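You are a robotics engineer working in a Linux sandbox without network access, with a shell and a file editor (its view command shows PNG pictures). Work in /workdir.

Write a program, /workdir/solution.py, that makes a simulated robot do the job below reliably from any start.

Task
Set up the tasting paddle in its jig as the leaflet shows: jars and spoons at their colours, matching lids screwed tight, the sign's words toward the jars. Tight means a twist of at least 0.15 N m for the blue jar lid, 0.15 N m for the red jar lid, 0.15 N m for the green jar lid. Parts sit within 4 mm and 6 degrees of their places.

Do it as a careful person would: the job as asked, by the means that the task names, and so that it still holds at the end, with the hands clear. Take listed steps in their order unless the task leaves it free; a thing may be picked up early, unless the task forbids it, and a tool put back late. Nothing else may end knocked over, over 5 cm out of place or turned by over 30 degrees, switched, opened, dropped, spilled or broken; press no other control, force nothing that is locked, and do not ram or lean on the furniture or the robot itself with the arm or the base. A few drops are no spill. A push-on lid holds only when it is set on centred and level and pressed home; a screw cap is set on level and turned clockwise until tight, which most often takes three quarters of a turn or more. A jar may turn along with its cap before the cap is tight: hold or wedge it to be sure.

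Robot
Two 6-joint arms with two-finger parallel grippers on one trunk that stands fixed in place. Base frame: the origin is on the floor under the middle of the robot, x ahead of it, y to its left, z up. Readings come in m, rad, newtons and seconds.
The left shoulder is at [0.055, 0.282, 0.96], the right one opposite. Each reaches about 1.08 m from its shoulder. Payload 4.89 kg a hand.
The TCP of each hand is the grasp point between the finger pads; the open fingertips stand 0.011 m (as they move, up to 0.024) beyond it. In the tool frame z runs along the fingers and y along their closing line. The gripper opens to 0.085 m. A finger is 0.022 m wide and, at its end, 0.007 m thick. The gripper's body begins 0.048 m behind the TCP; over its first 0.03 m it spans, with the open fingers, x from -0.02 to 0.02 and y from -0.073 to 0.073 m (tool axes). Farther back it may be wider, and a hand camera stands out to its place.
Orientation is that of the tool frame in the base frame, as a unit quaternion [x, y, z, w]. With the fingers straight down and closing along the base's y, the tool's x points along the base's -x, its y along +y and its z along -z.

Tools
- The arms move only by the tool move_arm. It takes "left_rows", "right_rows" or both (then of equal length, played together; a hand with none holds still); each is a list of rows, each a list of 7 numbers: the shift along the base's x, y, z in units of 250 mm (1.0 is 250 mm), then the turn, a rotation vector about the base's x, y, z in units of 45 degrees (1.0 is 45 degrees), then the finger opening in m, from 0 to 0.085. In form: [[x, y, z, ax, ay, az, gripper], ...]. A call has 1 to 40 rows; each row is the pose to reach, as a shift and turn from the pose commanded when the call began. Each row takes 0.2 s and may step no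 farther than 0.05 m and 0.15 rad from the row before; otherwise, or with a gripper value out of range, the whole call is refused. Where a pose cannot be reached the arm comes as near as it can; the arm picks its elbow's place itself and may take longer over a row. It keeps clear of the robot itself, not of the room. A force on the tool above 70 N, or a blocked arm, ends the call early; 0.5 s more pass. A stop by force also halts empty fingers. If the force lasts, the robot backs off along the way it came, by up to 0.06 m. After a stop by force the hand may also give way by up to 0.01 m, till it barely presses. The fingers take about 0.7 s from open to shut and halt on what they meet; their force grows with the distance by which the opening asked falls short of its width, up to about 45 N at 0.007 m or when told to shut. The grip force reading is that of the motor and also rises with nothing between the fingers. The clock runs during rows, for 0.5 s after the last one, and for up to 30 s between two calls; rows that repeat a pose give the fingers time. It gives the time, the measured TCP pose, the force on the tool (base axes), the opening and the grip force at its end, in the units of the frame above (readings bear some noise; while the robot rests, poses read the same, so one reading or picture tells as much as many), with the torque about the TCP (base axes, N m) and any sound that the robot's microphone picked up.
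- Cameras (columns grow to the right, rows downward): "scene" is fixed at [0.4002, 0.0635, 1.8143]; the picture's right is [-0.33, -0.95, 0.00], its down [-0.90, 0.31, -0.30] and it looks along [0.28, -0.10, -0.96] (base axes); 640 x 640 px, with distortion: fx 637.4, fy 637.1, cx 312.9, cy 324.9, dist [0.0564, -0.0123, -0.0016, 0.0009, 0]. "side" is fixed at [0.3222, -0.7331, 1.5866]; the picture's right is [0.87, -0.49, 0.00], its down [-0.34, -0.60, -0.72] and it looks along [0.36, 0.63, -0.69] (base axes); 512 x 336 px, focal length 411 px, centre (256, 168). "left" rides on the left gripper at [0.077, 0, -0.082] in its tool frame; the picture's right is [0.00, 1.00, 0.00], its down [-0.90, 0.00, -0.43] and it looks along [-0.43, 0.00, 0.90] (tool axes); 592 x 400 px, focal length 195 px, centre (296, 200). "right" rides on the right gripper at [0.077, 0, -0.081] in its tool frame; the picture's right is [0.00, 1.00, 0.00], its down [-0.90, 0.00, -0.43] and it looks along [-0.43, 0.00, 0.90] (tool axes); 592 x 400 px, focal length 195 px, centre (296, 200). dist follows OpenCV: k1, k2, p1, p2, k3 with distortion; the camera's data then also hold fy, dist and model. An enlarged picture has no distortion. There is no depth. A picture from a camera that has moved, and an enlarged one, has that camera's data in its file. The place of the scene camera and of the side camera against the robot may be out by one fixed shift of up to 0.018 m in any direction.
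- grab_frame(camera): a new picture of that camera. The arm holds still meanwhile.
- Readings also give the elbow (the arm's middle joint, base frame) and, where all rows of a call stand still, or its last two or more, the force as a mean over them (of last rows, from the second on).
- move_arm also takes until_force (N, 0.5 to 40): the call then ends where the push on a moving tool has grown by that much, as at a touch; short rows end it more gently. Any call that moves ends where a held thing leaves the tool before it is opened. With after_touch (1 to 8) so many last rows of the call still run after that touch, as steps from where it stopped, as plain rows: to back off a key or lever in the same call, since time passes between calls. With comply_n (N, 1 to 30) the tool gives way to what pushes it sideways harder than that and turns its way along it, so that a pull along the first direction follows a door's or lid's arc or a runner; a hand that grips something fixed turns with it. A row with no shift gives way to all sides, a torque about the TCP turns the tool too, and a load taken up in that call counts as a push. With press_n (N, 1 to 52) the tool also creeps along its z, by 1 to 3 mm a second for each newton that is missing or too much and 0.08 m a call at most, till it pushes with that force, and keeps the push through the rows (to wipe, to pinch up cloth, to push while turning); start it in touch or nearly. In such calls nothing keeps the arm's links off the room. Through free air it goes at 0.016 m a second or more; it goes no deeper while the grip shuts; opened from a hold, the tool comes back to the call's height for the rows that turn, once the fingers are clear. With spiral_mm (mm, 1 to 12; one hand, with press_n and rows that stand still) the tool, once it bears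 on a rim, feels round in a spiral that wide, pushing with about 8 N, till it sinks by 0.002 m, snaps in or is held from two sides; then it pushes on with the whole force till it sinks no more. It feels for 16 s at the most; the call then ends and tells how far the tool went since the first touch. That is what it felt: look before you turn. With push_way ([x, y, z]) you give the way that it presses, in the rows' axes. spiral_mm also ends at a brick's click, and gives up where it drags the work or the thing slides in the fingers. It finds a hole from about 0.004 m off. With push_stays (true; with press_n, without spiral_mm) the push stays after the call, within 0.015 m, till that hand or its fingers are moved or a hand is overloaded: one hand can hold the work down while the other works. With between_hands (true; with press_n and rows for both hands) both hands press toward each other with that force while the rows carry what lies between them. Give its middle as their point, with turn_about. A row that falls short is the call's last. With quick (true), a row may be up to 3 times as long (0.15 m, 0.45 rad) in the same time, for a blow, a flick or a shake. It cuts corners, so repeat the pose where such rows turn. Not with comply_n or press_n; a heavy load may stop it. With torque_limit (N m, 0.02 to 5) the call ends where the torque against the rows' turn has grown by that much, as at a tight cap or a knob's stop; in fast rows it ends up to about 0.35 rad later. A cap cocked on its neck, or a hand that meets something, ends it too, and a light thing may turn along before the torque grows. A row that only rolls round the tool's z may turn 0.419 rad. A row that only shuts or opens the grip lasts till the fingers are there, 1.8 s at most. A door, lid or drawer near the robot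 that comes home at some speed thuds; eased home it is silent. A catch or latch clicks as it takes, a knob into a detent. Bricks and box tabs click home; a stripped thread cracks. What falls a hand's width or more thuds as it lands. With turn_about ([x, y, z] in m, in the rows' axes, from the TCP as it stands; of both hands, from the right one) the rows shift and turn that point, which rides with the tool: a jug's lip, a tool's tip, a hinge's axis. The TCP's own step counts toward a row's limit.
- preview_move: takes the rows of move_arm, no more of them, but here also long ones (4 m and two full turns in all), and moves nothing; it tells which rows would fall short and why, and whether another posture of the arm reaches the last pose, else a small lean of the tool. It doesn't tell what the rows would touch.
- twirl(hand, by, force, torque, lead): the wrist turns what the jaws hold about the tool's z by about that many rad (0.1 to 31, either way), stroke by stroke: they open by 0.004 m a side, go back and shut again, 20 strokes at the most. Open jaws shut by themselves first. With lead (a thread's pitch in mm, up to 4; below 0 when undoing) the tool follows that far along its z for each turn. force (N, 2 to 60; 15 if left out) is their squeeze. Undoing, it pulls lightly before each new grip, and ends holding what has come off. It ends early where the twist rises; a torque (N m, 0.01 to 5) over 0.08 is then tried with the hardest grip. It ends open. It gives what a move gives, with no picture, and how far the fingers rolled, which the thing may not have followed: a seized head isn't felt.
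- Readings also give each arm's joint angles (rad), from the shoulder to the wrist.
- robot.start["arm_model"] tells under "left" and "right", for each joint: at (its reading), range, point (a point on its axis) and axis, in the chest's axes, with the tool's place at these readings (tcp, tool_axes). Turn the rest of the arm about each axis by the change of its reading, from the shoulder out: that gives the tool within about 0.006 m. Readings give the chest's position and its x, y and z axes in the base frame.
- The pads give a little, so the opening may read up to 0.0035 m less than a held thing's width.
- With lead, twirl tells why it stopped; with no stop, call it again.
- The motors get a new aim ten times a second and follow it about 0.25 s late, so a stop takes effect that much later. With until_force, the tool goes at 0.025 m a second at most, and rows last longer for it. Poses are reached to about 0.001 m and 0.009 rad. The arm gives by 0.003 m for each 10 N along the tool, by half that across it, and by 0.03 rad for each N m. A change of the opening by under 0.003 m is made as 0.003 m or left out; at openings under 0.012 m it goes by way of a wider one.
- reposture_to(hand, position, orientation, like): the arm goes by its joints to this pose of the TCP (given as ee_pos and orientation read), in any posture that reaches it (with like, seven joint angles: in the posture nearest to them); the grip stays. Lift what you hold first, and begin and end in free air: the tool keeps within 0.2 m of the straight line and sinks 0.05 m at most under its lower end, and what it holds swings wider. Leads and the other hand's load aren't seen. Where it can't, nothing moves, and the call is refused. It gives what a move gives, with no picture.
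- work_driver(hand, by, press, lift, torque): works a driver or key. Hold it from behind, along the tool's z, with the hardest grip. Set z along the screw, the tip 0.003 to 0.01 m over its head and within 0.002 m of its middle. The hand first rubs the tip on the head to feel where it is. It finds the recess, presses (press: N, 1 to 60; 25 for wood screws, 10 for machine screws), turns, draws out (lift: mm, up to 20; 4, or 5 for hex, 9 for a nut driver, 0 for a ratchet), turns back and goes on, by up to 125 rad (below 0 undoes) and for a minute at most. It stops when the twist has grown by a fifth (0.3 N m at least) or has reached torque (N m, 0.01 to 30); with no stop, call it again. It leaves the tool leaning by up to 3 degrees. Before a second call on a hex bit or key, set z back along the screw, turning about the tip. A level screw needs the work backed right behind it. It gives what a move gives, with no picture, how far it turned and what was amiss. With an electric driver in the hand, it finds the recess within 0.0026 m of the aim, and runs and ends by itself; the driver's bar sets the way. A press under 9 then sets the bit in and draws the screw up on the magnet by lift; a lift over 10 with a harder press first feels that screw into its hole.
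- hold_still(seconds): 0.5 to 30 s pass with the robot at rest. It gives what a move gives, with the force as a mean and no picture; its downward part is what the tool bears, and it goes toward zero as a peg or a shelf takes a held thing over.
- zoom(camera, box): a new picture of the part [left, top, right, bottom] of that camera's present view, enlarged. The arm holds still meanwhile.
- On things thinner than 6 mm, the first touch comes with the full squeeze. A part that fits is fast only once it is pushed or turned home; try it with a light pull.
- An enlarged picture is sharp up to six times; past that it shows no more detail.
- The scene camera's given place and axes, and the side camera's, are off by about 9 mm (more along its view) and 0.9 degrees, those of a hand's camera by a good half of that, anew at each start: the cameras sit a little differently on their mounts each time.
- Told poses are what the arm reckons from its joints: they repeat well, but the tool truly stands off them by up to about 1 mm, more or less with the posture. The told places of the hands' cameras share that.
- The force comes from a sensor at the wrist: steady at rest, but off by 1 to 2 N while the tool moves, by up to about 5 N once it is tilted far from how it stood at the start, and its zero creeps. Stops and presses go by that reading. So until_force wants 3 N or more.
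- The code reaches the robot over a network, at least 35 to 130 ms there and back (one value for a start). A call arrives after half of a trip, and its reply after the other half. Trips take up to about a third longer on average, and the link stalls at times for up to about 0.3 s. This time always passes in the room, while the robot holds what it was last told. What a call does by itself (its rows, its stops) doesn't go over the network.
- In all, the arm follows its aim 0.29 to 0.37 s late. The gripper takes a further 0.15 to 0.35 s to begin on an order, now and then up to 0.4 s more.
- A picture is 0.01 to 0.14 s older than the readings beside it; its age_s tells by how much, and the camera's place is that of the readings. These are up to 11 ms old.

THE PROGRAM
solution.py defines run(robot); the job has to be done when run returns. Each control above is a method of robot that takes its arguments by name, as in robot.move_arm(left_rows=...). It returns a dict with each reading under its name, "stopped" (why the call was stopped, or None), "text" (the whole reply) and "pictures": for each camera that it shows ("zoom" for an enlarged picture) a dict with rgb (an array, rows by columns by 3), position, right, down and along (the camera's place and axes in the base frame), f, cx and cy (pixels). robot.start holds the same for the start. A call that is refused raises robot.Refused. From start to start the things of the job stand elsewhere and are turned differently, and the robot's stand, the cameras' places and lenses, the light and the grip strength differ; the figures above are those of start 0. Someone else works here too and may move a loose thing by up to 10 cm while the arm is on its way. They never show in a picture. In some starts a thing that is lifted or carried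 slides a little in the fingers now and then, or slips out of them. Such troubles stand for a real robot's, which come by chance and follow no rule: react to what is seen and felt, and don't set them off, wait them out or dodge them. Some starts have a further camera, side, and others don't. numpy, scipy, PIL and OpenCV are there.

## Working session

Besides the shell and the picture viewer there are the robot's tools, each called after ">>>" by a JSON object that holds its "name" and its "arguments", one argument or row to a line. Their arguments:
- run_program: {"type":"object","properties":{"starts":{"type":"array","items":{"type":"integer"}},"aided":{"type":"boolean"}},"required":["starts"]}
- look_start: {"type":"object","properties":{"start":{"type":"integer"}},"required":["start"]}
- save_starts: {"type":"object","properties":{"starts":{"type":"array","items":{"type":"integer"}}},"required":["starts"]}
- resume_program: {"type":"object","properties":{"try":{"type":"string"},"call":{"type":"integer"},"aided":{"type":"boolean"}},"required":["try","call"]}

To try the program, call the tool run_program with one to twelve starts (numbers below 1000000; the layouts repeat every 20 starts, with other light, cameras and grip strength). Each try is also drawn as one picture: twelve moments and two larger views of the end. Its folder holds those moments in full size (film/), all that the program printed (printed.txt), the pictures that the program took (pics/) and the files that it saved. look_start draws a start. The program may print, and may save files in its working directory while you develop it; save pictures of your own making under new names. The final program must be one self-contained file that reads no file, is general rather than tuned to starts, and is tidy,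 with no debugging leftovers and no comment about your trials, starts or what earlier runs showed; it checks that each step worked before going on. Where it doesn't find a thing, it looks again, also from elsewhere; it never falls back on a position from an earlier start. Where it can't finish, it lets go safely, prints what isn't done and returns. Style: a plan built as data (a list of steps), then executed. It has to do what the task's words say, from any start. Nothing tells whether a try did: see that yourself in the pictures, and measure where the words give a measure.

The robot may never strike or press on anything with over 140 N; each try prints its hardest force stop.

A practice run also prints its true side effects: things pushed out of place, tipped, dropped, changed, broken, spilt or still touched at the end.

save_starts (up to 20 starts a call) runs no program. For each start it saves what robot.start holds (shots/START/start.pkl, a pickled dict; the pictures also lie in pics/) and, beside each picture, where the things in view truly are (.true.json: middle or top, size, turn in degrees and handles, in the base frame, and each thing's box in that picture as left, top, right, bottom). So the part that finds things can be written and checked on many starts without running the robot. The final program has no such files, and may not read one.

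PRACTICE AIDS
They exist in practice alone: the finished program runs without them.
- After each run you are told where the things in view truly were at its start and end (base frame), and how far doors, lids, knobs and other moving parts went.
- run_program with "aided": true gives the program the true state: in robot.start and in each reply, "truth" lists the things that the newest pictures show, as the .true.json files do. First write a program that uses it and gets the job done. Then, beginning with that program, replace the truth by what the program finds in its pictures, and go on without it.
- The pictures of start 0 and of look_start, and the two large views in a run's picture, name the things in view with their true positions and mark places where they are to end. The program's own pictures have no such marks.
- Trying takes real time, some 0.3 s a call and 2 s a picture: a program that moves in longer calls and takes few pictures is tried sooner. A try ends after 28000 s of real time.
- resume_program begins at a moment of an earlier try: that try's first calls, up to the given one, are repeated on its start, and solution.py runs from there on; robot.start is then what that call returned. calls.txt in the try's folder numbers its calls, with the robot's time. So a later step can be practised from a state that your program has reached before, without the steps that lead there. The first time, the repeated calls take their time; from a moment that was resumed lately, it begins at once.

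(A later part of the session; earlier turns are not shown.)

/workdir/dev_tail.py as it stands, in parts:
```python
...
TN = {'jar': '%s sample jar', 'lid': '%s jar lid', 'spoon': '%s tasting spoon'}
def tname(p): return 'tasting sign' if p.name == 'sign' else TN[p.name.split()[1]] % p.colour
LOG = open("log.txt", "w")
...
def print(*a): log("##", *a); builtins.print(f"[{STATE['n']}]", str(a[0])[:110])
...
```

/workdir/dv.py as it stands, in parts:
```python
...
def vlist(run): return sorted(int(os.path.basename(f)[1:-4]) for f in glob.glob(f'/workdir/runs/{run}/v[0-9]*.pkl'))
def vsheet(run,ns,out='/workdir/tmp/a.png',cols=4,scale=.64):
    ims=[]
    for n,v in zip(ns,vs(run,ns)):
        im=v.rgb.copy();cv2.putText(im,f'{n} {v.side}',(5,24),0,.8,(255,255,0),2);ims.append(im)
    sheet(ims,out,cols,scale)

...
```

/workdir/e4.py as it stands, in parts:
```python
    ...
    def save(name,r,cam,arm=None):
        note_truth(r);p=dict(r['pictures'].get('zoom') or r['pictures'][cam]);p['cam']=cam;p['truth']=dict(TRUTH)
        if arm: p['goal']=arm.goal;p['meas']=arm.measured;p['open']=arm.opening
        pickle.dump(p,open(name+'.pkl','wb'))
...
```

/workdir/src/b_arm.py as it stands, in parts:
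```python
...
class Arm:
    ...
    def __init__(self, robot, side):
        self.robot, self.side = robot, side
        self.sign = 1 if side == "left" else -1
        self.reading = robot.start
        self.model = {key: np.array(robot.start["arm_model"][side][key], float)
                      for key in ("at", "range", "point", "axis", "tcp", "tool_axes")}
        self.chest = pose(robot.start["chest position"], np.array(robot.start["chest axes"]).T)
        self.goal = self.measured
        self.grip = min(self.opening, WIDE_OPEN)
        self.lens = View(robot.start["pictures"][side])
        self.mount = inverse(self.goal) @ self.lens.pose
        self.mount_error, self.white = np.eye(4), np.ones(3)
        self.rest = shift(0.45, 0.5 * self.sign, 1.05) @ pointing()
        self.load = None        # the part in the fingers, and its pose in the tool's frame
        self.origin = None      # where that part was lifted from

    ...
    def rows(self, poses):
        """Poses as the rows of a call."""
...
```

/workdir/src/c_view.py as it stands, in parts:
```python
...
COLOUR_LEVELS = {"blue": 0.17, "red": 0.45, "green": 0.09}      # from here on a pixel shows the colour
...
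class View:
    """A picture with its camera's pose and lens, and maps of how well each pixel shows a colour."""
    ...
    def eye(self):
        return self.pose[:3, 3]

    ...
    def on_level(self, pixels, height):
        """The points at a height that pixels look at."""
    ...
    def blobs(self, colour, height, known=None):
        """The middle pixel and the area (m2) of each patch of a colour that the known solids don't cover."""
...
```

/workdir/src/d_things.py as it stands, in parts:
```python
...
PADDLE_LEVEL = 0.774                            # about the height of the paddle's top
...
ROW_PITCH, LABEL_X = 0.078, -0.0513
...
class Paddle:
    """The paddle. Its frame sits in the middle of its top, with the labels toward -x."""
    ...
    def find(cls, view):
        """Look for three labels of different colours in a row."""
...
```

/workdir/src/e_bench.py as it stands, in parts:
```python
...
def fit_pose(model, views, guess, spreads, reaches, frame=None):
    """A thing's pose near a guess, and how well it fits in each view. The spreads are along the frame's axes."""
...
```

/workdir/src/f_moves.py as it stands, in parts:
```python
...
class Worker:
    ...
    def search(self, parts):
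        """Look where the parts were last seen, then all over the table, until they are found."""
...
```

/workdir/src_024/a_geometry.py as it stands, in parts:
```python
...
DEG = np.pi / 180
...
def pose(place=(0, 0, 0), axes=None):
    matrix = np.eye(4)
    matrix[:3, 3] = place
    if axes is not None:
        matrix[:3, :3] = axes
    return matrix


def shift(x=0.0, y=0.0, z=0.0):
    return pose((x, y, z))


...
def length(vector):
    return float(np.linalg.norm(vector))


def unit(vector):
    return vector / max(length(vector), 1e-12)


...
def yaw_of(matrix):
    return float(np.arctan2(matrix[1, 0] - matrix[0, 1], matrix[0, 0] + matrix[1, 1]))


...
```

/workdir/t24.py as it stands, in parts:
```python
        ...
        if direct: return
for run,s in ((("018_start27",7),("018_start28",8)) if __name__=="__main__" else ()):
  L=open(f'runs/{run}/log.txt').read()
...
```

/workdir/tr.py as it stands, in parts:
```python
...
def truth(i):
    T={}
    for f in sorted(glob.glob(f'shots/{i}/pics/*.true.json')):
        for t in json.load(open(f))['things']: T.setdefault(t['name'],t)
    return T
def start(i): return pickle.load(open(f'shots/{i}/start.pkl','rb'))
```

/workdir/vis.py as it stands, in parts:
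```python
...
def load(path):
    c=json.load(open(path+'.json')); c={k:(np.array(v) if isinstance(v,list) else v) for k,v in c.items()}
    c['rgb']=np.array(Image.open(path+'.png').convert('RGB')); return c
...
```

```bash
cd /workdir; cat runs/025_start1019/pics/006_scene.json | head -c 900; echo; cat > t39.py <<'E'
from dv import *
import json
def pic(p):
    d=json.load(open(p+'.json')); d['rgb']=np.array(Image.open(p+'.png').convert('RGB')); return d
if __name__=='__main__':
  for n in ('006_scene','021_side','000_scene','000_side'):
    d=pic('runs/025_start1019/pics/'+n); v=View(d); P=Paddle.find(v); print(n,P and (P.pose[:3,3],yaw_of(P.pose)/DEG,P.rows))
    for c in COLOUR_LEVELS: print('  ',c,[(v.on_level(m,PADDLE_LEVEL)[:2].round(3).tolist(),int(a*1e6)) for m,a in v.blobs(c,PADDLE_LEVEL)][:12])
  im=Image.open('runs/025_start1019/pics/006_scene.png'); im.resize((im.width*2,im.height*2),Image.LANCZOS).save('tmp/a.png')
E
python t39.py
```

```text
{"position": [0.5881, 0.2645, 1.7741], "right": [0.9999, 0.0, -0.0154], "down": [0.0001, -1.0, 0.0077], "along": [-0.0154, -0.0077, -0.9999], "f": 508.9, "cx": 312.9, "cy": 324.9, "fy": 508.7, "dist": [0.0564, -0.0123, -0.0016, 0.0009, 0], "model": "radial", "age_s": 0.075}
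006_scene (array([0.987 , 0.2475, 0.774 ]), -9.824179099675948, {'red': 0.078, 'blue': 0.0, 'green': -0.078})
   blue [([0.077, 0.587], 10997), ([0.319, 0.758], 6309), ([0.542, -0.065], 1682), ([0.108, 0.266], 1516), ([0.68, 0.18], 1075), ([0.911, 0.099], 528), ([-0.031, 0.427], 514), ([0.938, 0.251], 454), ([1.115, 0.051], 259), ([1.063, 0.141], 133), ([0.953, 0.229], 106), ([1.119, 0.178], 106)]
   red [([0.672, -0.194], 1454), ([0.945, 0.208], 1108), ([0.909, 0.059], 521), ([0.949, 0.338], 202), ([1.117, 0.084], 159), ([1.053, 0.114], 137), ([0.682, 0.124], 135), ([1.053, 0.234], 118), ([0.679, 0.075], 96), ([0.812, 0.335], 91), ([0.663, 0.457], 80), ([0.307, 0.867], 73)]
   green [([0.678, -0.089], 1730), ([0.679, 0.023], 962), ([0.905, 0.018], 498), ([0.059, -0.351], 431), ([0.922, 0.18], 420), ([1.119, 0.118], 277), ([0.067, 0.212], 212), ([1.123, 0.245], 144), ([1.05, 0.087], 125), ([0.938, 0.156], 118), ([-0.005, 0.474], 101), ([-0.02, 0.485], 47)]
021_side None
   blue [([2.326, -0.486], 5319), ([1.089, -1.231], 3640), ([2.065, -0.878], 2114), ([1.361, -1.455], 1795), ([0.523, -0.034], 1227), ([0.675, 0.19], 521), ([0.926, 0.099], 486), ([0.977, 0.235], 438), ([1.477, -0.211], 205), ([1.474, -0.054], 73), ([0.582, 0.296], 56)]
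   red [([0.851, 0.348], 2681), ([0.651, -0.159], 924), ([1.019, 0.166], 682), ([0.929, 0.055], 549), ([0.96, 0.203], 518), ([0.995, 0.319], 254), ([0.44, 0.248], 188), ([1.48, -0.169], 173), ([0.652, 0.477], 156), ([0.848, -0.173], 141), ([1.269, 0.098], 102), ([0.671, 0.089], 96)]
   green [([0.657, -0.057], 1259), ([0.923, 0.016], 444), ([0.945, 0.173], 405), ([0.673, 0.037], 391), ([1.48, 0.026], 140), ([0.799, -0.176], 120), ([0.49, 0.365], 102)]
000_scene (array([0.7306, 0.1012, 0.774 ]), -0.4722138625798558, {'blue': 0.078, 'red': 0.0, 'green': -0.078})
   blue [([0.342, 0.66], 5745), ([0.591, 0.807], 4073), ([0.553, -0.347], 1693), ([0.542, -0.065], 1616), ([-0.029, 0.441], 1204), ([0.68, 0.18], 1071), ([0.096, 0.25], 572), ([0.911, 0.099], 513), ([0.939, 0.251], 443), ([1.115, 0.051], 259), ([1.063, 0.141], 133), ([1.119, 0.178], 110)]
   red [([0.672, -0.194], 1493), ([0.945, 0.208], 1093), ([0.679, 0.102], 1018), ([0.91, 0.058], 510), ([0.949, 0.338], 198), ([1.117, 0.085], 163), ([1.053, 0.114], 137), ([1.053, 0.234], 118), ([0.664, 0.457], 103), ([0.811, 0.335], 88), ([0.811, 0.4], 68), ([0.99, 0.307], 68)]
   green [([0.678, -0.089], 1749), ([0.679, 0.023], 958), ([0.905, 0.018], 487), ([0.922, 0.18], 420), ([1.119, 0.118], 277), ([1.123, 0.245], 140), ([1.05, 0.087], 125), ([0.937, 0.156], 107), ([1.022, -0.026], 42)]
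000_side (array([0.7243, 0.1133, 0.774 ]), -0.7219673441867112, {'blue': 0.078, 'red': 0.0, 'green': -0.078})
   blue [([0.522, -0.033], 1168), ([0.973, 0.235], 558), ([0.921, 0.099], 536), ([0.675, 0.191], 512), ([1.467, -0.211], 272), ([0.586, 0.301], 218), ([0.257, 0.04], 128), ([0.849, -0.31], 97), ([1.303, -0.027], 63)]
   red [([0.852, 0.348], 2597), ([0.651, -0.159], 949), ([1.014, 0.167], 671), ([0.922, 0.056], 566), ([0.956, 0.204], 472), ([0.671, 0.113], 364), ([0.992, 0.319], 213), ([0.44, 0.25], 178), ([0.848, -0.173], 141), ([0.651, 0.478], 131), ([1.471, -0.171], 106), ([0.439, 0.21], 89)]
   green [([0.657, -0.057], 1207), ([0.939, 0.175], 502), ([0.914, 0.019], 496), ([0.673, 0.037], 385), ([0.827, -0.212], 351), ([1.473, -0.131], 336), ([0.491, 0.365], 100), ([1.27, -0.075], 63), ([0.985, 0.13], 41)]
```

View /workdir/tmp/a.png

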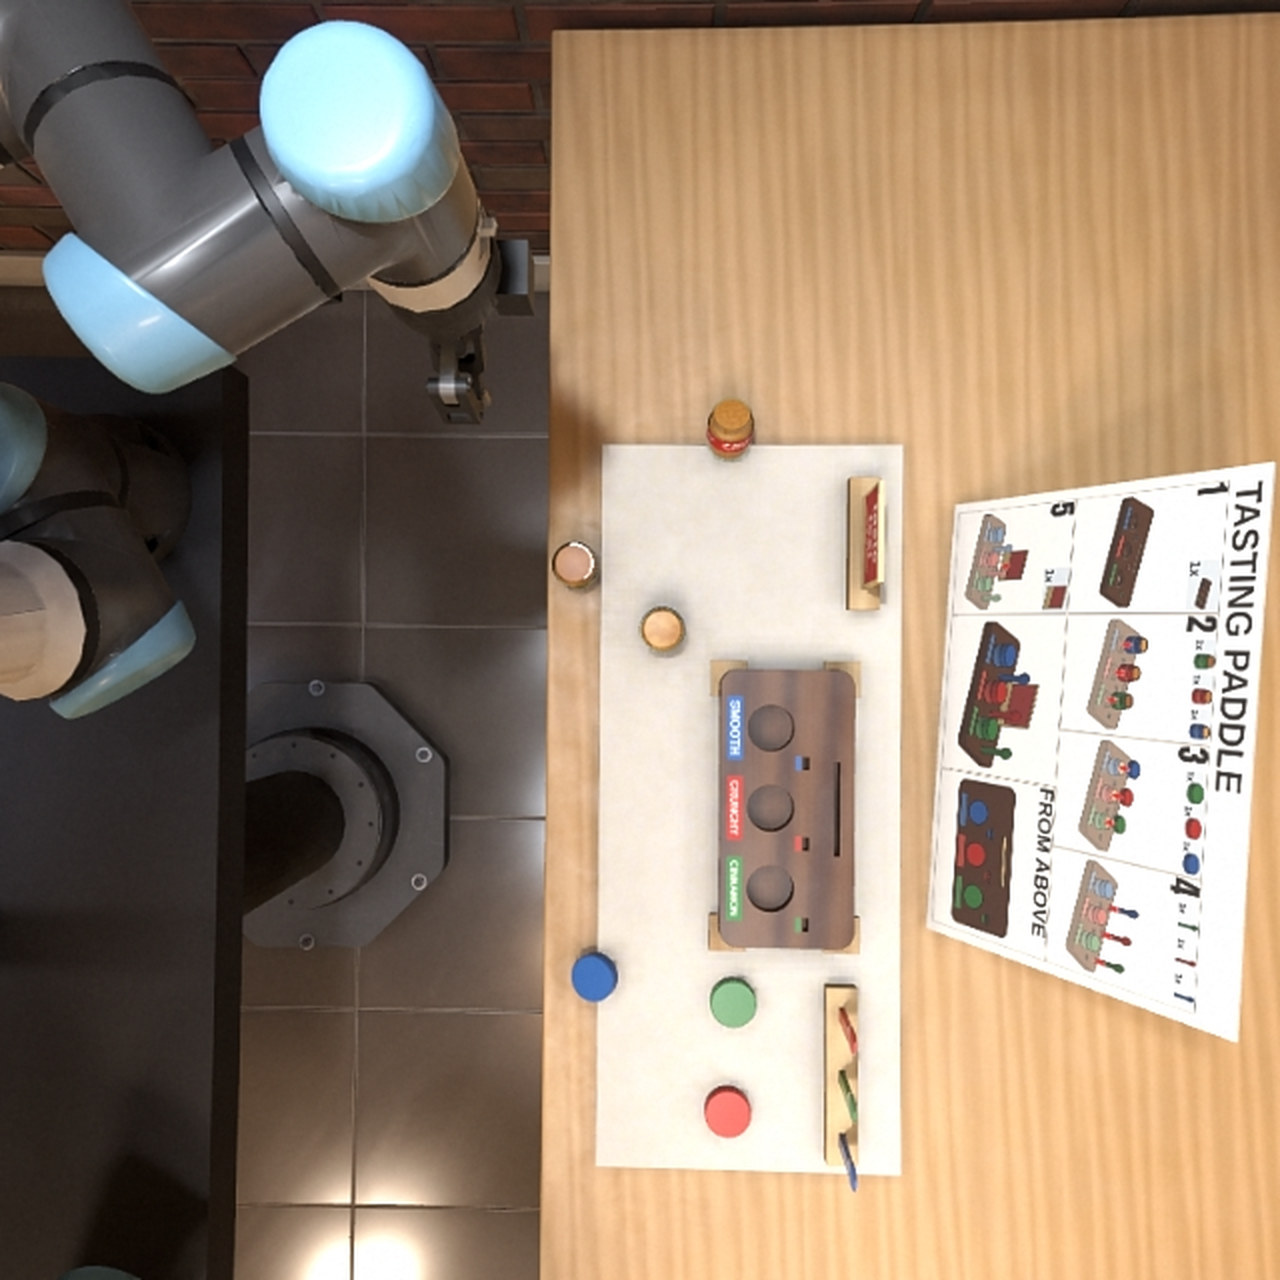

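View /workdir/runs/025_start1002/film.png

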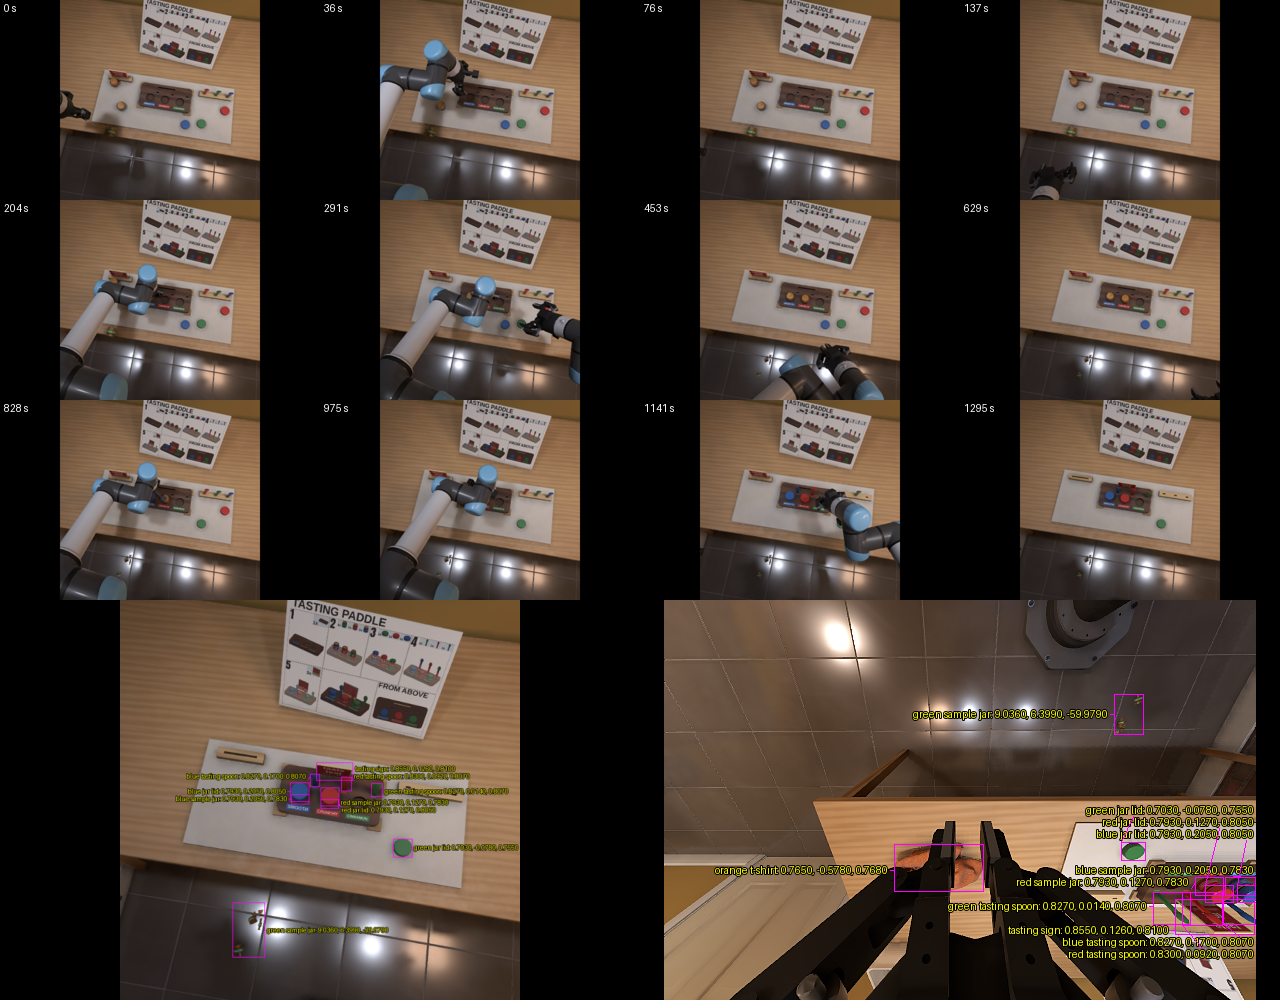

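```bash
cd /workdir; sed -n '85,260p' runs/025_start1002/calls.txt | awk '{printf "%s:%s:%s  ", $1,$2,substr($4,1,4)}'; echo; ls runs/025_start1002/pics | grep png | tr '\n' ' '; grep -E "route|##" runs/020_start2/log.txt | head -20 | cut -c1-170
```

```text
85:171.0:prev  86:174.9:move  87:175.0:zoom  88:178.4:move  89:180.7:move  90:182.8:move  91:183.0:prev  92:186.9:move  93:187.3:prev  94:192.6:move  95:192.7:zoom  96:192.8:zoom  97:194.5:move  98:194.7:prev  99:199.9:move  100:204.1:move  101:205.6:move  102:207.9:move  103:208.1:prev  104:212.0:move  105:212.0:zoom  106:212.2:prev  107:216.1:move  108:216.2:zoom  109:216.7:prev  110:220.6:move  111:220.7:zoom  112:220.9:prev  113:224.8:move  114:224.9:zoom  115:226.8:move  116:226.9:prev  117:230.8:move  118:230.9:zoom  119:234.3:move  120:236.6:move  121:239.3:move  122:239.8:prev  123:241.3:move  124:242.7:move  125:244.3:move  126:246.7:move  127:246.8:prev  128:250.3:move  129:250.4:zoom  130:250.6:prev  131:254.9:move  132:255.0:zoom  133:257.5:prev  134:261.4:move  135:261.5:zoom  136:261.7:prev  137:265.6:move  138:265.6:zoom  139:268.4:move  140:268.5:prev  141:272.1:move  142:272.1:zoom  143:275.5:move  144:277.6:move  145:279.7:move  146:280.0:prev  147:285.7:move  148:286.0:prev  149:291.3:move  150:291.4:zoom  151:291.5:zoom  152:293.2:move  153:293.4:prev  154:298.7:move  155:301.7:move  156:304.0:move  157:305.9:move  158:308.3:move  159:308.6:prev  160:312.1:move  161:312.2:zoom  162:312.3:prev  163:316.2:move  164:316.3:zoom  165:316.8:prev  166:320.9:move  167:321.0:zoom  168:321.1:prev  169:325.3:move  170:325.3:zoom  171:327.6:move  172:329.2:prev  173:329.4:prev  174:333.3:move  175:333.4:zoom  176:333.5:prev  177:337.4:move  178:337.5:zoom  179:339.1:prev  180:342.2:move  181:342.3:zoom  182:345.8:move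  183:347.9:move  184:350.2:move  185:351.1:prev  186:352.2:move  187:353.5:move  188:355.0:move  189:357.3:move  190:357.5:prev  191:360.4:move  192:360.4:zoom  193:360.6:prev  194:364.5:move  195:364.6:zoom  196:366.9:prev  197:368.8:move  198:368.9:zoom  199:369.1:prev  200:373.0:move  201:373.1:zoom  202:374.1:prev  203:380.5:move  204:380.5:zoom  205:380.7:prev  206:385.0:move  207:385.1:zoom  208:385.9:prev  209:389.8:move  210:390.0:prev  211:393.9:move  212:394.0:zoom  213:394.1:prev  214:398.2:move  215:398.3:zoom  216:400.5:prev  217:405.3:move  218:405.6:prev  219:409.8:move  220:409.9:zoom  221:410.1:prev  222:413.4:move  223:413.7:zoom  224:415.6:prev  225:418.7:move  226:418.9:prev  227:425.2:move  228:425.2:zoom  229:425.4:prev  230:429.3:move  231:429.4:zoom  232:433.2:prev  233:436.7:move  234:436.9:prev  235:440.8:move  236:440.9:zoom  237:441.0:prev  238:444.9:move  239:445.1:zoom  240:452.8:prev  241:457.7:move  242:457.8:zoom  243:458.0:prev  244:461.9:move  245:462.0:zoom  246:462.9:prev  247:468.4:move  248:468.5:prev  249:471.4:move  250:471.5:zoom  251:471.7:prev  252:475.6:move  253:475.7:zoom  254:478.6:prev  255:484.1:move  256:484.2:prev  257:488.1:move  258:488.2:zoom  259:488.4:prev  260:492.3:move  
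000_left.png 000_right.png 000_scene.png 000_side.png 005_scene.png 009_zoom.png 012_zoom.png 016_zoom.png 020_zoom.png 023_zoom.png 027_zoom.png 030_zoom.png 038_zoom.png 041_zoom.png 045_zoom.png 049_zoom.png 053_zoom.png 059_zoom.png 063_zoom.png 070_zoom.png 073_zoom.png 080_zoom.png 083_zoom.png 090_zoom.png 093_zoom.png 099_zoom.png 103_zoom.png 107_zoom.png 117_zoom.png 118_zoom.png 128_zoom.png 132_zoom.png 135_zoom.png 138_zoom.png 143_zoom.png 155_zoom.png 158_zoom.png 162_zoom.png 165_zoom.png 170_zoom.png 179_zoom.png 180_zoom.png 191_zoom.png 194_zoom.png 197_zoom.png 201_zoom.png 206_zoom.png 209_zoom.png 212_zoom.png 224_zoom.png 228_zoom.png 231_zoom.png 234_zoom.png 237_zoom.png 241_zoom.png 246_zoom.png 249_zoom.png 255_zoom.png 258_zoom.png 263_zoom.png 267_zoom.png 272_zoom.png 275_zoom.png 279_zoom.png 282_zoom.png 287_zoom.png 290_zoom.png 296_zoom.png 299_zoom.png 305_zoom.png 308_zoom.png 313_zoom.png 316_zoom.png 322_zoom.png 325_zoom.png 330_zoom.png 333_zoom.png 337_zoom.png 340_zoom.png 343_zoom.png 346_zoom.png 351_zoom.png 354_zoom.png 360_zoom.png 363_zoom.png 368_zoom.png 371_zoom.png 377_zoom.png 380_zoom.png 383_zoom.png 386_zoom.png 392_zoom.png 395_zoom.png 400_zoom.png 403_zoom.png 408_zoom.png 412_zoom.png 417_zoom.png 420_zoom.png 425_zoom.png 428_zoom.png 432_zoom.png 435_zoom.png 441_zoom.png 450_zoom.png 451_zoom.png 477_zoom.png 480_zoom.png 485_zoom.png 488_zoom.png 493_zoom.png 506_zoom.png 509_zoom.png 513_zoom.png 522_zoom.png 523_zoom.png 549_zoom.png 552_zoom.png 557_zoom.png 561_zoom.png 565_zoom.png 573_zoom.png 574_zoom.png 585_zoom.png 588_zoom.png 591_zoom.png 594_zoom.png 598_zoom.png 606_zoom.png 607_zoom.png 617_zoom.png 620_zoom.png 623_zoom.png 626_zoom.png 630_zoom.png 638_zoom.png 639_zoom.png 649_zoom.png 652_zoom.png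 657_zoom.png 660_zoom.png 664_zoom.png 672_zoom.png 673_zoom.png 685_zoom.png 688_zoom.png 691_zoom.png 694_zoom.png [83 156] route blue jar left no 0 lean 0 pick yaw 0 place yaw 0 open 0.062 direct
[95 177] ## blue jar: the left arm was stopped on its way: the held thing left the tool (chaos)
[110 203] route blue jar left no 7 lean 45 pick yaw 91 place yaw 0 open 0.062 direct
[142 267] route red jar left no 0 lean 0 pick yaw 0 place yaw 0 open 0.062 direct
[174 326] route green jar left no 6 lean 30 pick yaw -2 place yaw 60 open 0.062 direct
[176 329] ## green jar: the left arm found no way
[182 339] route green jar left no 6 lean 30 pick yaw -3 place yaw 60 open 0.062 direct
[183 339] ## green jar: the left arm found no way
[189 350] route green jar left no 6 lean 30 pick yaw -3 place yaw 60 open 0.062 direct
[190 350] ## green jar: the left arm found no way
[196 362] route green jar left no 8 lean 45 pick yaw -3 place yaw 75 open 0.062 direct
[205 379] ## green jar: it slipped out of the fingers
[220 403] route green jar left no 6 lean 30 pick yaw -3 place yaw 60 open 0.062 direct
[222 406] ## green jar: the left arm found no way
[228 416] route green jar left no 8 lean 45 pick yaw -3 place yaw 75 open 0.062 direct
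[261 489] route blue lid left no 0 lean 0 pick yaw 0 place yaw 0 open 0.064 direct
[275 518] ## blue lid: the left arm was stopped on its way: the held thing left the tool (chaos)
[292 547] route blue lid left no 0 lean 0 pick yaw 0 place yaw 0 open 0.064 direct
[343 667] route red lid right no 0 lean 0 pick yaw 0 place yaw 0 open 0.064 relay [0.6746 0.1249 0.7552] [0. 0. 1.]
[363 713] route red lid left no 0 lean 0 pick yaw 0 place yaw 0 open 0.064 direct
```

>>> {"name": "save_starts", "arguments": {
  "starts": [2000,2001,2002,2003,2004,2005,2006,2007,2008,2009,2010,2011,2012,2013,2014,2015,2016,2017,2018,2019]
}}

```text
shots/2000: start.pkl, pics/000_scene.true.json, pics/000_right.true.json, pics/000_left.true.json, pics/000_side.true.json
shots/2001: start.pkl, pics/000_scene.true.json, pics/000_right.true.json, pics/000_left.true.json, pics/000_side.true.json
shots/2002: start.pkl, pics/000_scene.true.json, pics/000_right.true.json, pics/000_left.true.json, pics/000_side.true.json
shots/2003: start.pkl, pics/000_scene.true.json, pics/000_right.true.json, pics/000_left.true.json, pics/000_side.true.json
shots/2004: start.pkl, pics/000_scene.true.json, pics/000_right.true.json, pics/000_left.true.json, pics/000_side.true.json
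shots/2005: start.pkl, pics/000_scene.true.json, pics/000_right.true.json, pics/000_left.true.json, pics/000_side.true.json
shots/2006: start.pkl, pics/000_scene.true.json, pics/000_right.true.json, pics/000_left.true.json, pics/000_side.true.json
shots/2007: start.pkl, pics/000_scene.true.json, pics/000_right.true.json, pics/000_left.true.json, pics/000_side.true.json
shots/2008: start.pkl, pics/000_scene.true.json, pics/000_right.true.json, pics/000_left.true.json, pics/000_side.true.json
shots/2009: start.pkl, pics/000_scene.true.json, pics/000_right.true.json, pics/000_left.true.json, pics/000_side.true.json
shots/2010: start.pkl, pics/000_scene.true.json, pics/000_right.true.json, pics/000_left.true.json, pics/000_side.true.json
shots/2011: start.pkl, pics/000_scene.true.json, pics/000_right.true.json, pics/000_left.true.json, pics/000_side.true.json
shots/2012: start.pkl, pics/000_scene.true.json, pics/000_right.true.json, pics/000_left.true.json, pics/000_side.true.json
shots/2013: start.pkl, pics/000_scene.true.json, pics/000_right.true.json, pics/000_left.true.json, pics/000_side.true.json
shots/2014: start.pkl, pics/000_scene.true.json, pics/000_right.true.json, pics/000_left.true.json, pics/000_side.true.json
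shots/2015: start.pkl, pics/000_scene.true.json, pics/000_right.true.json, pics/000_left.true.json, pics/000_side.true.json
shots/2016: start.pkl, pics/000_scene.true.json, pics/000_right.true.json, pics/000_left.true.json, pics/000_side.true.json
shots/2017: start.pkl, pics/000_scene.true.json, pics/000_right.true.json, pics/000_left.true.json, pics/000_side.true.json
shots/2018: start.pkl, pics/000_scene.true.json, pics/000_right.true.json, pics/000_left.true.json, pics/000_side.true.json
shots/2019: start.pkl, pics/000_scene.true.json, pics/000_right.true.json, pics/000_left.true.json, pics/000_side.true.json
```

>>> {"name": "save_starts", "arguments": {
  "starts": [2020,2021,2022,2023,2024,2025,2026,2027,2028,2029,2030,2031,2032,2033,2034,2035,2036,2037,2038,2039]
}}

```text
shots/2020: start.pkl, pics/000_scene.true.json, pics/000_right.true.json, pics/000_left.true.json, pics/000_side.true.json
shots/2021: start.pkl, pics/000_scene.true.json, pics/000_right.true.json, pics/000_left.true.json, pics/000_side.true.json
shots/2022: start.pkl, pics/000_scene.true.json, pics/000_right.true.json, pics/000_left.true.json, pics/000_side.true.json
shots/2023: start.pkl, pics/000_scene.true.json, pics/000_right.true.json, pics/000_left.true.json, pics/000_side.true.json
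shots/2024: start.pkl, pics/000_scene.true.json, pics/000_right.true.json, pics/000_left.true.json, pics/000_side.true.json
shots/2025: start.pkl, pics/000_scene.true.json, pics/000_right.true.json, pics/000_left.true.json, pics/000_side.true.json
shots/2026: start.pkl, pics/000_scene.true.json, pics/000_right.true.json, pics/000_left.true.json, pics/000_side.true.json
shots/2027: start.pkl, pics/000_scene.true.json, pics/000_right.true.json, pics/000_left.true.json, pics/000_side.true.json
shots/2028: start.pkl, pics/000_scene.true.json, pics/000_right.true.json, pics/000_left.true.json, pics/000_side.true.json
shots/2029: start.pkl, pics/000_scene.true.json, pics/000_right.true.json, pics/000_left.true.json, pics/000_side.true.json
shots/2030: start.pkl, pics/000_scene.true.json, pics/000_right.true.json, pics/000_left.true.json, pics/000_side.true.json
shots/2031: start.pkl, pics/000_scene.true.json, pics/000_right.true.json, pics/000_left.true.json, pics/000_side.true.json
shots/2032: start.pkl, pics/000_scene.true.json, pics/000_right.true.json, pics/000_left.true.json, pics/000_side.true.json
shots/2033: start.pkl, pics/000_scene.true.json, pics/000_right.true.json, pics/000_left.true.json, pics/000_side.true.json
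shots/2034: start.pkl, pics/000_scene.true.json, pics/000_right.true.json, pics/000_left.true.json, pics/000_side.true.json
shots/2035: start.pkl, pics/000_scene.true.json, pics/000_right.true.json, pics/000_left.true.json, pics/000_side.true.json
shots/2036: start.pkl, pics/000_scene.true.json, pics/000_right.true.json, pics/000_left.true.json, pics/000_side.true.json
shots/2037: start.pkl, pics/000_scene.true.json, pics/000_right.true.json, pics/000_left.true.json, pics/000_side.true.json
shots/2038: start.pkl, pics/000_scene.true.json, pics/000_right.true.json, pics/000_left.true.json, pics/000_side.true.json
shots/2039: start.pkl, pics/000_scene.true.json, pics/000_right.true.json, pics/000_left.true.json, pics/000_side.true.json
```

```bash
cd /workdir
cat tr.py; df -h /workdir | tail -1; ls runs/*/pics/*_scene.png | grep -v 000_ | wc -l
```

```text
import json,glob,pickle,numpy as np
def truth(i):
    T={}
    for f in sorted(glob.glob(f'shots/{i}/pics/*.true.json')):
        for t in json.load(open(f))['things']: T.setdefault(t['name'],t)
    return T
def start(i): return pickle.load(open(f'shots/{i}/start.pkl','rb'))
/dev/vda        252G  5.9G   76G   8% /
64
```

```bash
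cd /workdir; cat > t40.py <<'E'
from t39 import *
from tr import truth,start
from itertools import combinations
import re,time
def cands(view):
    spots = {colour: [view.on_level(middle, PADDLE_LEVEL) for middle, area in view.blobs(colour, PADDLE_LEVEL)
                      if 2e-4 < area < 1.6e-3] for colour in COLOUR_LEVELS}
    out=[]
    for colours in permutations(COLOUR_LEVELS):
        paddle=Paddle(np.eye(4),colours)
        for first,second in combinations(colours,2):
            for left,right in product(spots[first],spots[second]):
                way=unit(left-right)
                if way[1]>0.5 and abs(length(left-right)-paddle.rows[first]+paddle.rows[second])<0.008:
                    guess=pose(left,np.stack([np.cross(way,Z),way,Z],1))@shift(-LABEL_X,-paddle.rows[first])
                    where,(share,)=fit_pose(paddle,[view],guess,(0.005,0.005,0.01,1e-4,1e-4,0.05),(0.008,0.006,0.004,0.003))
                    out.append((share,where,colours))
    return out
def P(i): return np.array(truth(i%20)['tasting sign']['centre'][:2])-(.073,.26)
items=[(f'{i}{c}',start(i)['pictures'][c],P(i)) for i in list(range(20))+list(range(2000,2040)) for c in ('scene','side') if c in start(i)['pictures']]
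for f in sorted(glob.glob('runs/0*/pics/*_s*.png')):
    if '000_' not in os.path.basename(f) and int(f[5:8])>=14: items.append((f[5:].replace('/pics',''),pic(f[:-4]),P(int(re.search(r'start(\d+)',f)[1]))))
T=[];F=[];t0=time.time()
for n,p,xy in items:
    v=View(p); c=cands(v); ok=lambda e: length(e[1][:2,3]-xy)<.06 and e[2]==('blue','red','green')
    t=max([e[0] for e in c if ok(e)],default=0); f=max([e[0] for e in c if not ok(e)],default=0)
    T.append(t);F.append(f)
    if t<.6 or f>.45: print(n,len(c),round(t,2),round(f,2),[ (e[2],(e[1][:2,3]-xy).round(3)) for e in c if e[0]==f and f>.45])
print(len(T),np.sort(T).round(2)[:60],np.sort(F).round(2)[-30:],(time.time()-t0)/len(T))
E
python t40.py
```

```text
0side 8 0.58 0.26 []
1scene 10 0.89 0.46 [(('red', 'green', 'blue'), array([ 0.001, -0.087]))]
1side 11 0.89 0.47 [(('green', 'blue', 'red'), array([-0.   ,  0.058]))]
2scene 12 0.88 0.46 [(('red', 'green', 'blue'), array([-0.005, -0.069]))]
3scene 11 0.96 0.51 [(('red', 'green', 'blue'), array([ 0.017, -0.073]))]
4scene 12 0.87 0.48 [(('green', 'blue', 'red'), array([0.003, 0.086]))]
5scene 10 0.97 0.52 [(('green', 'blue', 'red'), array([0.006, 0.088]))]
5side 6 0 0.12 []
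6scene 12 0.97 0.56 [(('red', 'green', 'blue'), array([ 0.02 , -0.072]))]
7side 0 0 0 []
8scene 13 0.9 0.46 [(('green', 'blue', 'red'), array([-0.014,  0.067]))]
9side 3 0.53 0.21 []
10scene 12 0.86 0.48 [(('green', 'blue', 'red'), array([-0.009,  0.09 ]))]
12scene 11 0.97 0.53 [(('green', 'blue', 'red'), array([0.022, 0.089]))]
13side 11 0.92 0.48 [(('red', 'green', 'blue'), array([ 0.005, -0.097]))]
14scene 12 0.97 0.5 [(('red', 'green', 'blue'), array([ 0.007, -0.07 ]))]
15scene 10 0.92 0.49 [(('red', 'green', 'blue'), array([ 0.024, -0.085]))]
15side 10 0.89 0.46 [(('green', 'blue', 'red'), array([0.009, 0.086]))]
16side 6 0.58 0.25 []
18scene 12 0.93 0.49 [(('red', 'green', 'blue'), array([ 0.022, -0.074]))]
19side 3 0.53 0.17 []
2001scene 12 0.99 0.49 [(('red', 'green', 'blue'), array([-0.012, -0.082]))]
2002scene 12 0.95 0.49 [(('green', 'blue', 'red'), array([-0.013,  0.076]))]
2003scene 11 0.96 0.52 [(('red', 'green', 'blue'), array([-0.005, -0.083]))]
2003side 8 0.88 0.45 [(('green', 'blue', 'red'), array([0.002, 0.075]))]
2004scene 12 0.9 0.51 [(('green', 'blue', 'red'), array([-0.   ,  0.105]))]
2005scene 11 0.91 0.48 [(('red', 'green', 'blue'), array([ 0.019, -0.105]))]
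2006scene 10 0.93 0.49 [(('red', 'green', 'blue'), array([ 0.005, -0.079]))]
2008scene 12 0.96 0.54 [(('red', 'green', 'blue'), array([ 0.005, -0.068]))]
2009scene 11 0.99 0.54 [(('red', 'green', 'blue'), array([ 0.022, -0.075]))]
2010scene 11 0.94 0.5 [(('red', 'green', 'blue'), array([ 0.006, -0.078]))]
2011scene 11 0.98 0.54 [(('red', 'green', 'blue'), array([ 0.006, -0.096]))]
2011side 8 0.91 0.48 [(('green', 'blue', 'red'), array([0.008, 0.08 ]))]
2012scene 10 0.93 0.46 [(('green', 'blue', 'red'), array([-0.005,  0.06 ]))]
2013scene 12 0.97 0.51 [(('green', 'blue', 'red'), array([0.005, 0.074]))]
2013side 8 0.58 0.32 []
2015scene 12 0.95 0.52 [(('green', 'blue', 'red'), array([0.007, 0.081]))]
2017side 0 0 0 []
2018scene 14 0.95 0.5 [(('red', 'green', 'blue'), array([ 0.  , -0.08]))]
2019scene 12 0.87 0.48 [(('green', 'blue', 'red'), array([0.012, 0.074]))]
2019side 3 0.49 0.17 []
2021side 13 0.85 0.51 [(('red', 'green', 'blue'), array([-0.003, -0.07 ]))]
2022side 10 0.58 0.26 []
2023scene 12 0.93 0.48 [(('red', 'green', 'blue'), array([ 0.011, -0.083]))]
2023side 6 0.85 0.49 [(('green', 'blue', 'red'), array([-0.008,  0.082]))]
2024scene 6 0 0.14 []
2025scene 12 0.91 0.49 [(('green', 'blue', 'red'), array([-0.008,  0.078]))]
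2026scene 11 0.84 0.47 [(('red', 'green', 'blue'), array([-0.001, -0.089]))]
2027scene 12 0.87 0.45 [(('red', 'green', 'blue'), array([-0.013, -0.078]))]
2028scene 12 0.92 0.5 [(('red', 'green', 'blue'), array([ 0.008, -0.087]))]
2028side 12 0.83 0.47 [(('green', 'blue', 'red'), array([0.019, 0.065]))]
2029scene 10 0.88 0.51 [(('red', 'green', 'blue'), array([-0.001, -0.078]))]
2029side 5 0.9 0.47 [(('green', 'blue', 'red'), array([0.01 , 0.073]))]
2031scene 14 0.93 0.5 [(('red', 'green', 'blue'), array([-0.015, -0.09 ]))]
2032scene 10 0.87 0.45 [(('red', 'green', 'blue'), array([ 0.006, -0.077]))]
2032side 11 0.91 0.51 [(('green', 'blue', 'red'), array([0.018, 0.093]))]
2033scene 12 0.92 0.49 [(('green', 'blue', 'red'), array([-0.004,  0.076]))]
2034side 10 0.58 0.34 []
2035scene 12 0.9 0.48 [(('green', 'blue', 'red'), array([0.012, 0.075]))]
2036side 12 0.87 0.47 [(('green', 'blue', 'red'), array([-0.   ,  0.083]))]
2037side 7 0.56 0.17 []
2038scene 12 0.9 0.48 [(('red', 'green', 'blue'), array([-0.026, -0.106]))]
2039scene 14 0.91 0.48 [(('green', 'blue', 'red'), array([0.002, 0.07 ]))]
014_start2/004_scene.png 12 0.88 0.46 [(('red', 'green', 'blue'), array([-0.005, -0.068]))]
014_start4/004_scene.png 12 0.87 0.49 [(('green', 'blue', 'red'), array([0.003, 0.086]))]
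014_start9/005_side.png 2 0 0.2 []
016_start2/006_scene.png 12 0.87 0.46 [(('red', 'green', 'blue'), array([-0.005, -0.069]))]
016_start4/006_scene.png 12 0.87 0.49 [(('green', 'blue', 'red'), array([0.003, 0.086]))]
016_start5/006_scene.png 10 0.98 0.52 [(('green', 'blue', 'red'), array([0.006, 0.088]))]
016_start8/006_scene.png 12 0.91 0.46 [(('red', 'green', 'blue'), array([-0.016, -0.089]))]
016_start9/007_side.png 2 0 0.19 []
017_start1/006_scene.png 10 0.91 0.45 [(('red', 'green', 'blue'), array([ 0.001, -0.087]))]
017_start10/006_scene.png 12 0.87 0.48 [(('green', 'blue', 'red'), array([-0.009,  0.09 ]))]
017_start12/006_scene.png 11 0.97 0.53 [(('green', 'blue', 'red'), array([0.022, 0.089]))]
017_start14/006_scene.png 12 0.96 0.5 [(('red', 'green', 'blue'), array([ 0.007, -0.07 ]))]
017_start15/006_scene.png 10 0.95 0.49 [(('red', 'green', 'blue'), array([ 0.024, -0.086]))]
017_start16/006_scene.png 12 0.91 0.5 [(('green', 'blue', 'red'), array([-0.016,  0.065]))]
017_start18/006_scene.png 12 0.93 0.5 [(('green', 'blue', 'red'), array([0.023, 0.082]))]
017_start3/006_scene.png 11 0.95 0.51 [(('green', 'blue', 'red'), array([0.017, 0.083]))]
017_start6/006_scene.png 12 0.99 0.56 [(('red', 'green', 'blue'), array([ 0.021, -0.073]))]
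018_start25/006_scene.png 9 0.95 0.53 [(('green', 'blue', 'red'), array([-0.001,  0.058]))]
018_start28/006_scene.png 13 0.93 0.5 [(('red', 'green', 'blue'), array([-0.015, -0.112]))]
018_start33/006_scene.png 10 0.95 0.48 [(('green', 'blue', 'red'), array([0.011, 0.062]))]
018_start36/006_scene.png 10 0.93 0.48 [(('green', 'blue', 'red'), array([-0.001,  0.056]))]
018_start38/006_scene.png 11 0.98 0.52 [(('green', 'blue', 'red'), array([-0.008,  0.097]))]
018_start39/006_scene.png 12 0.95 0.51 [(('red', 'green', 'blue'), array([ 0.016, -0.096]))]
020_start16/006_scene.png 12 0.92 0.5 [(('green', 'blue', 'red'), array([-0.016,  0.065]))]
020_start18/006_scene.png 12 0.94 0.5 [(('green', 'blue', 'red'), array([0.023, 0.082]))]
020_start2/006_scene.png 12 0.88 0.46 [(('red', 'green', 'blue'), array([-0.005, -0.069]))]
020_start5/006_scene.png 10 0.98 0.52 [(('green', 'blue', 'red'), array([0.006, 0.088]))]
025_start1004/006_scene.png 12 0.95 0.48 [(('green', 'blue', 'red'), array([0.022, 0.078]))]
025_start1009/006_scene.png 12 0.94 0.53 [(('red', 'green', 'blue'), array([ 0.017, -0.075]))]
025_start1011/006_scene.png 12 0.95 0.51 [(('green', 'blue', 'red'), array([0.021, 0.084]))]
025_start1012/006_scene.png 12 0.95 0.56 [(('red', 'green', 'blue'), array([ 0.015, -0.079]))]
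025_start1013/006_scene.png 10 0.89 0.49 [(('red', 'green', 'blue'), array([-0.009, -0.092]))]
025_start1018/006_scene.png 14 0.98 0.5 [(('red', 'green', 'blue'), array([-0.007, -0.093]))]
179 [0.   0.   0.   0.   0.   0.   0.49 0.53 0.53 0.56 0.58 0.58 0.58 0.58 0.58 0.62 0.62 0.65 0.66 0.66 0.71 0.74 0.74 0.75 0.76 0.77 0.77 0.77 0.77 0.77 0.78 0.78 0.78 0.79 0.79 0.8  0.8  0.82 0.83
 0.83 0.83 0.83 0.83 0.83 0.83 0.83 0.83 0.83 0.83 0.84 0.84 0.84 0.85 0.85 0.85 0.85 0.86 0.86 0.86 0.86] [0.5  0.5  0.5  0.5  0.5  0.51 0.51 0.51 0.51 0.51 0.51 0.51 0.51 0.51 0.52 0.52 0.52 0.52 0.52 0.52 0.53 0.53 0.53 0.53 0.54 0.54 0.54 0.56 0.56 0.56] 0.5518375548570515
```

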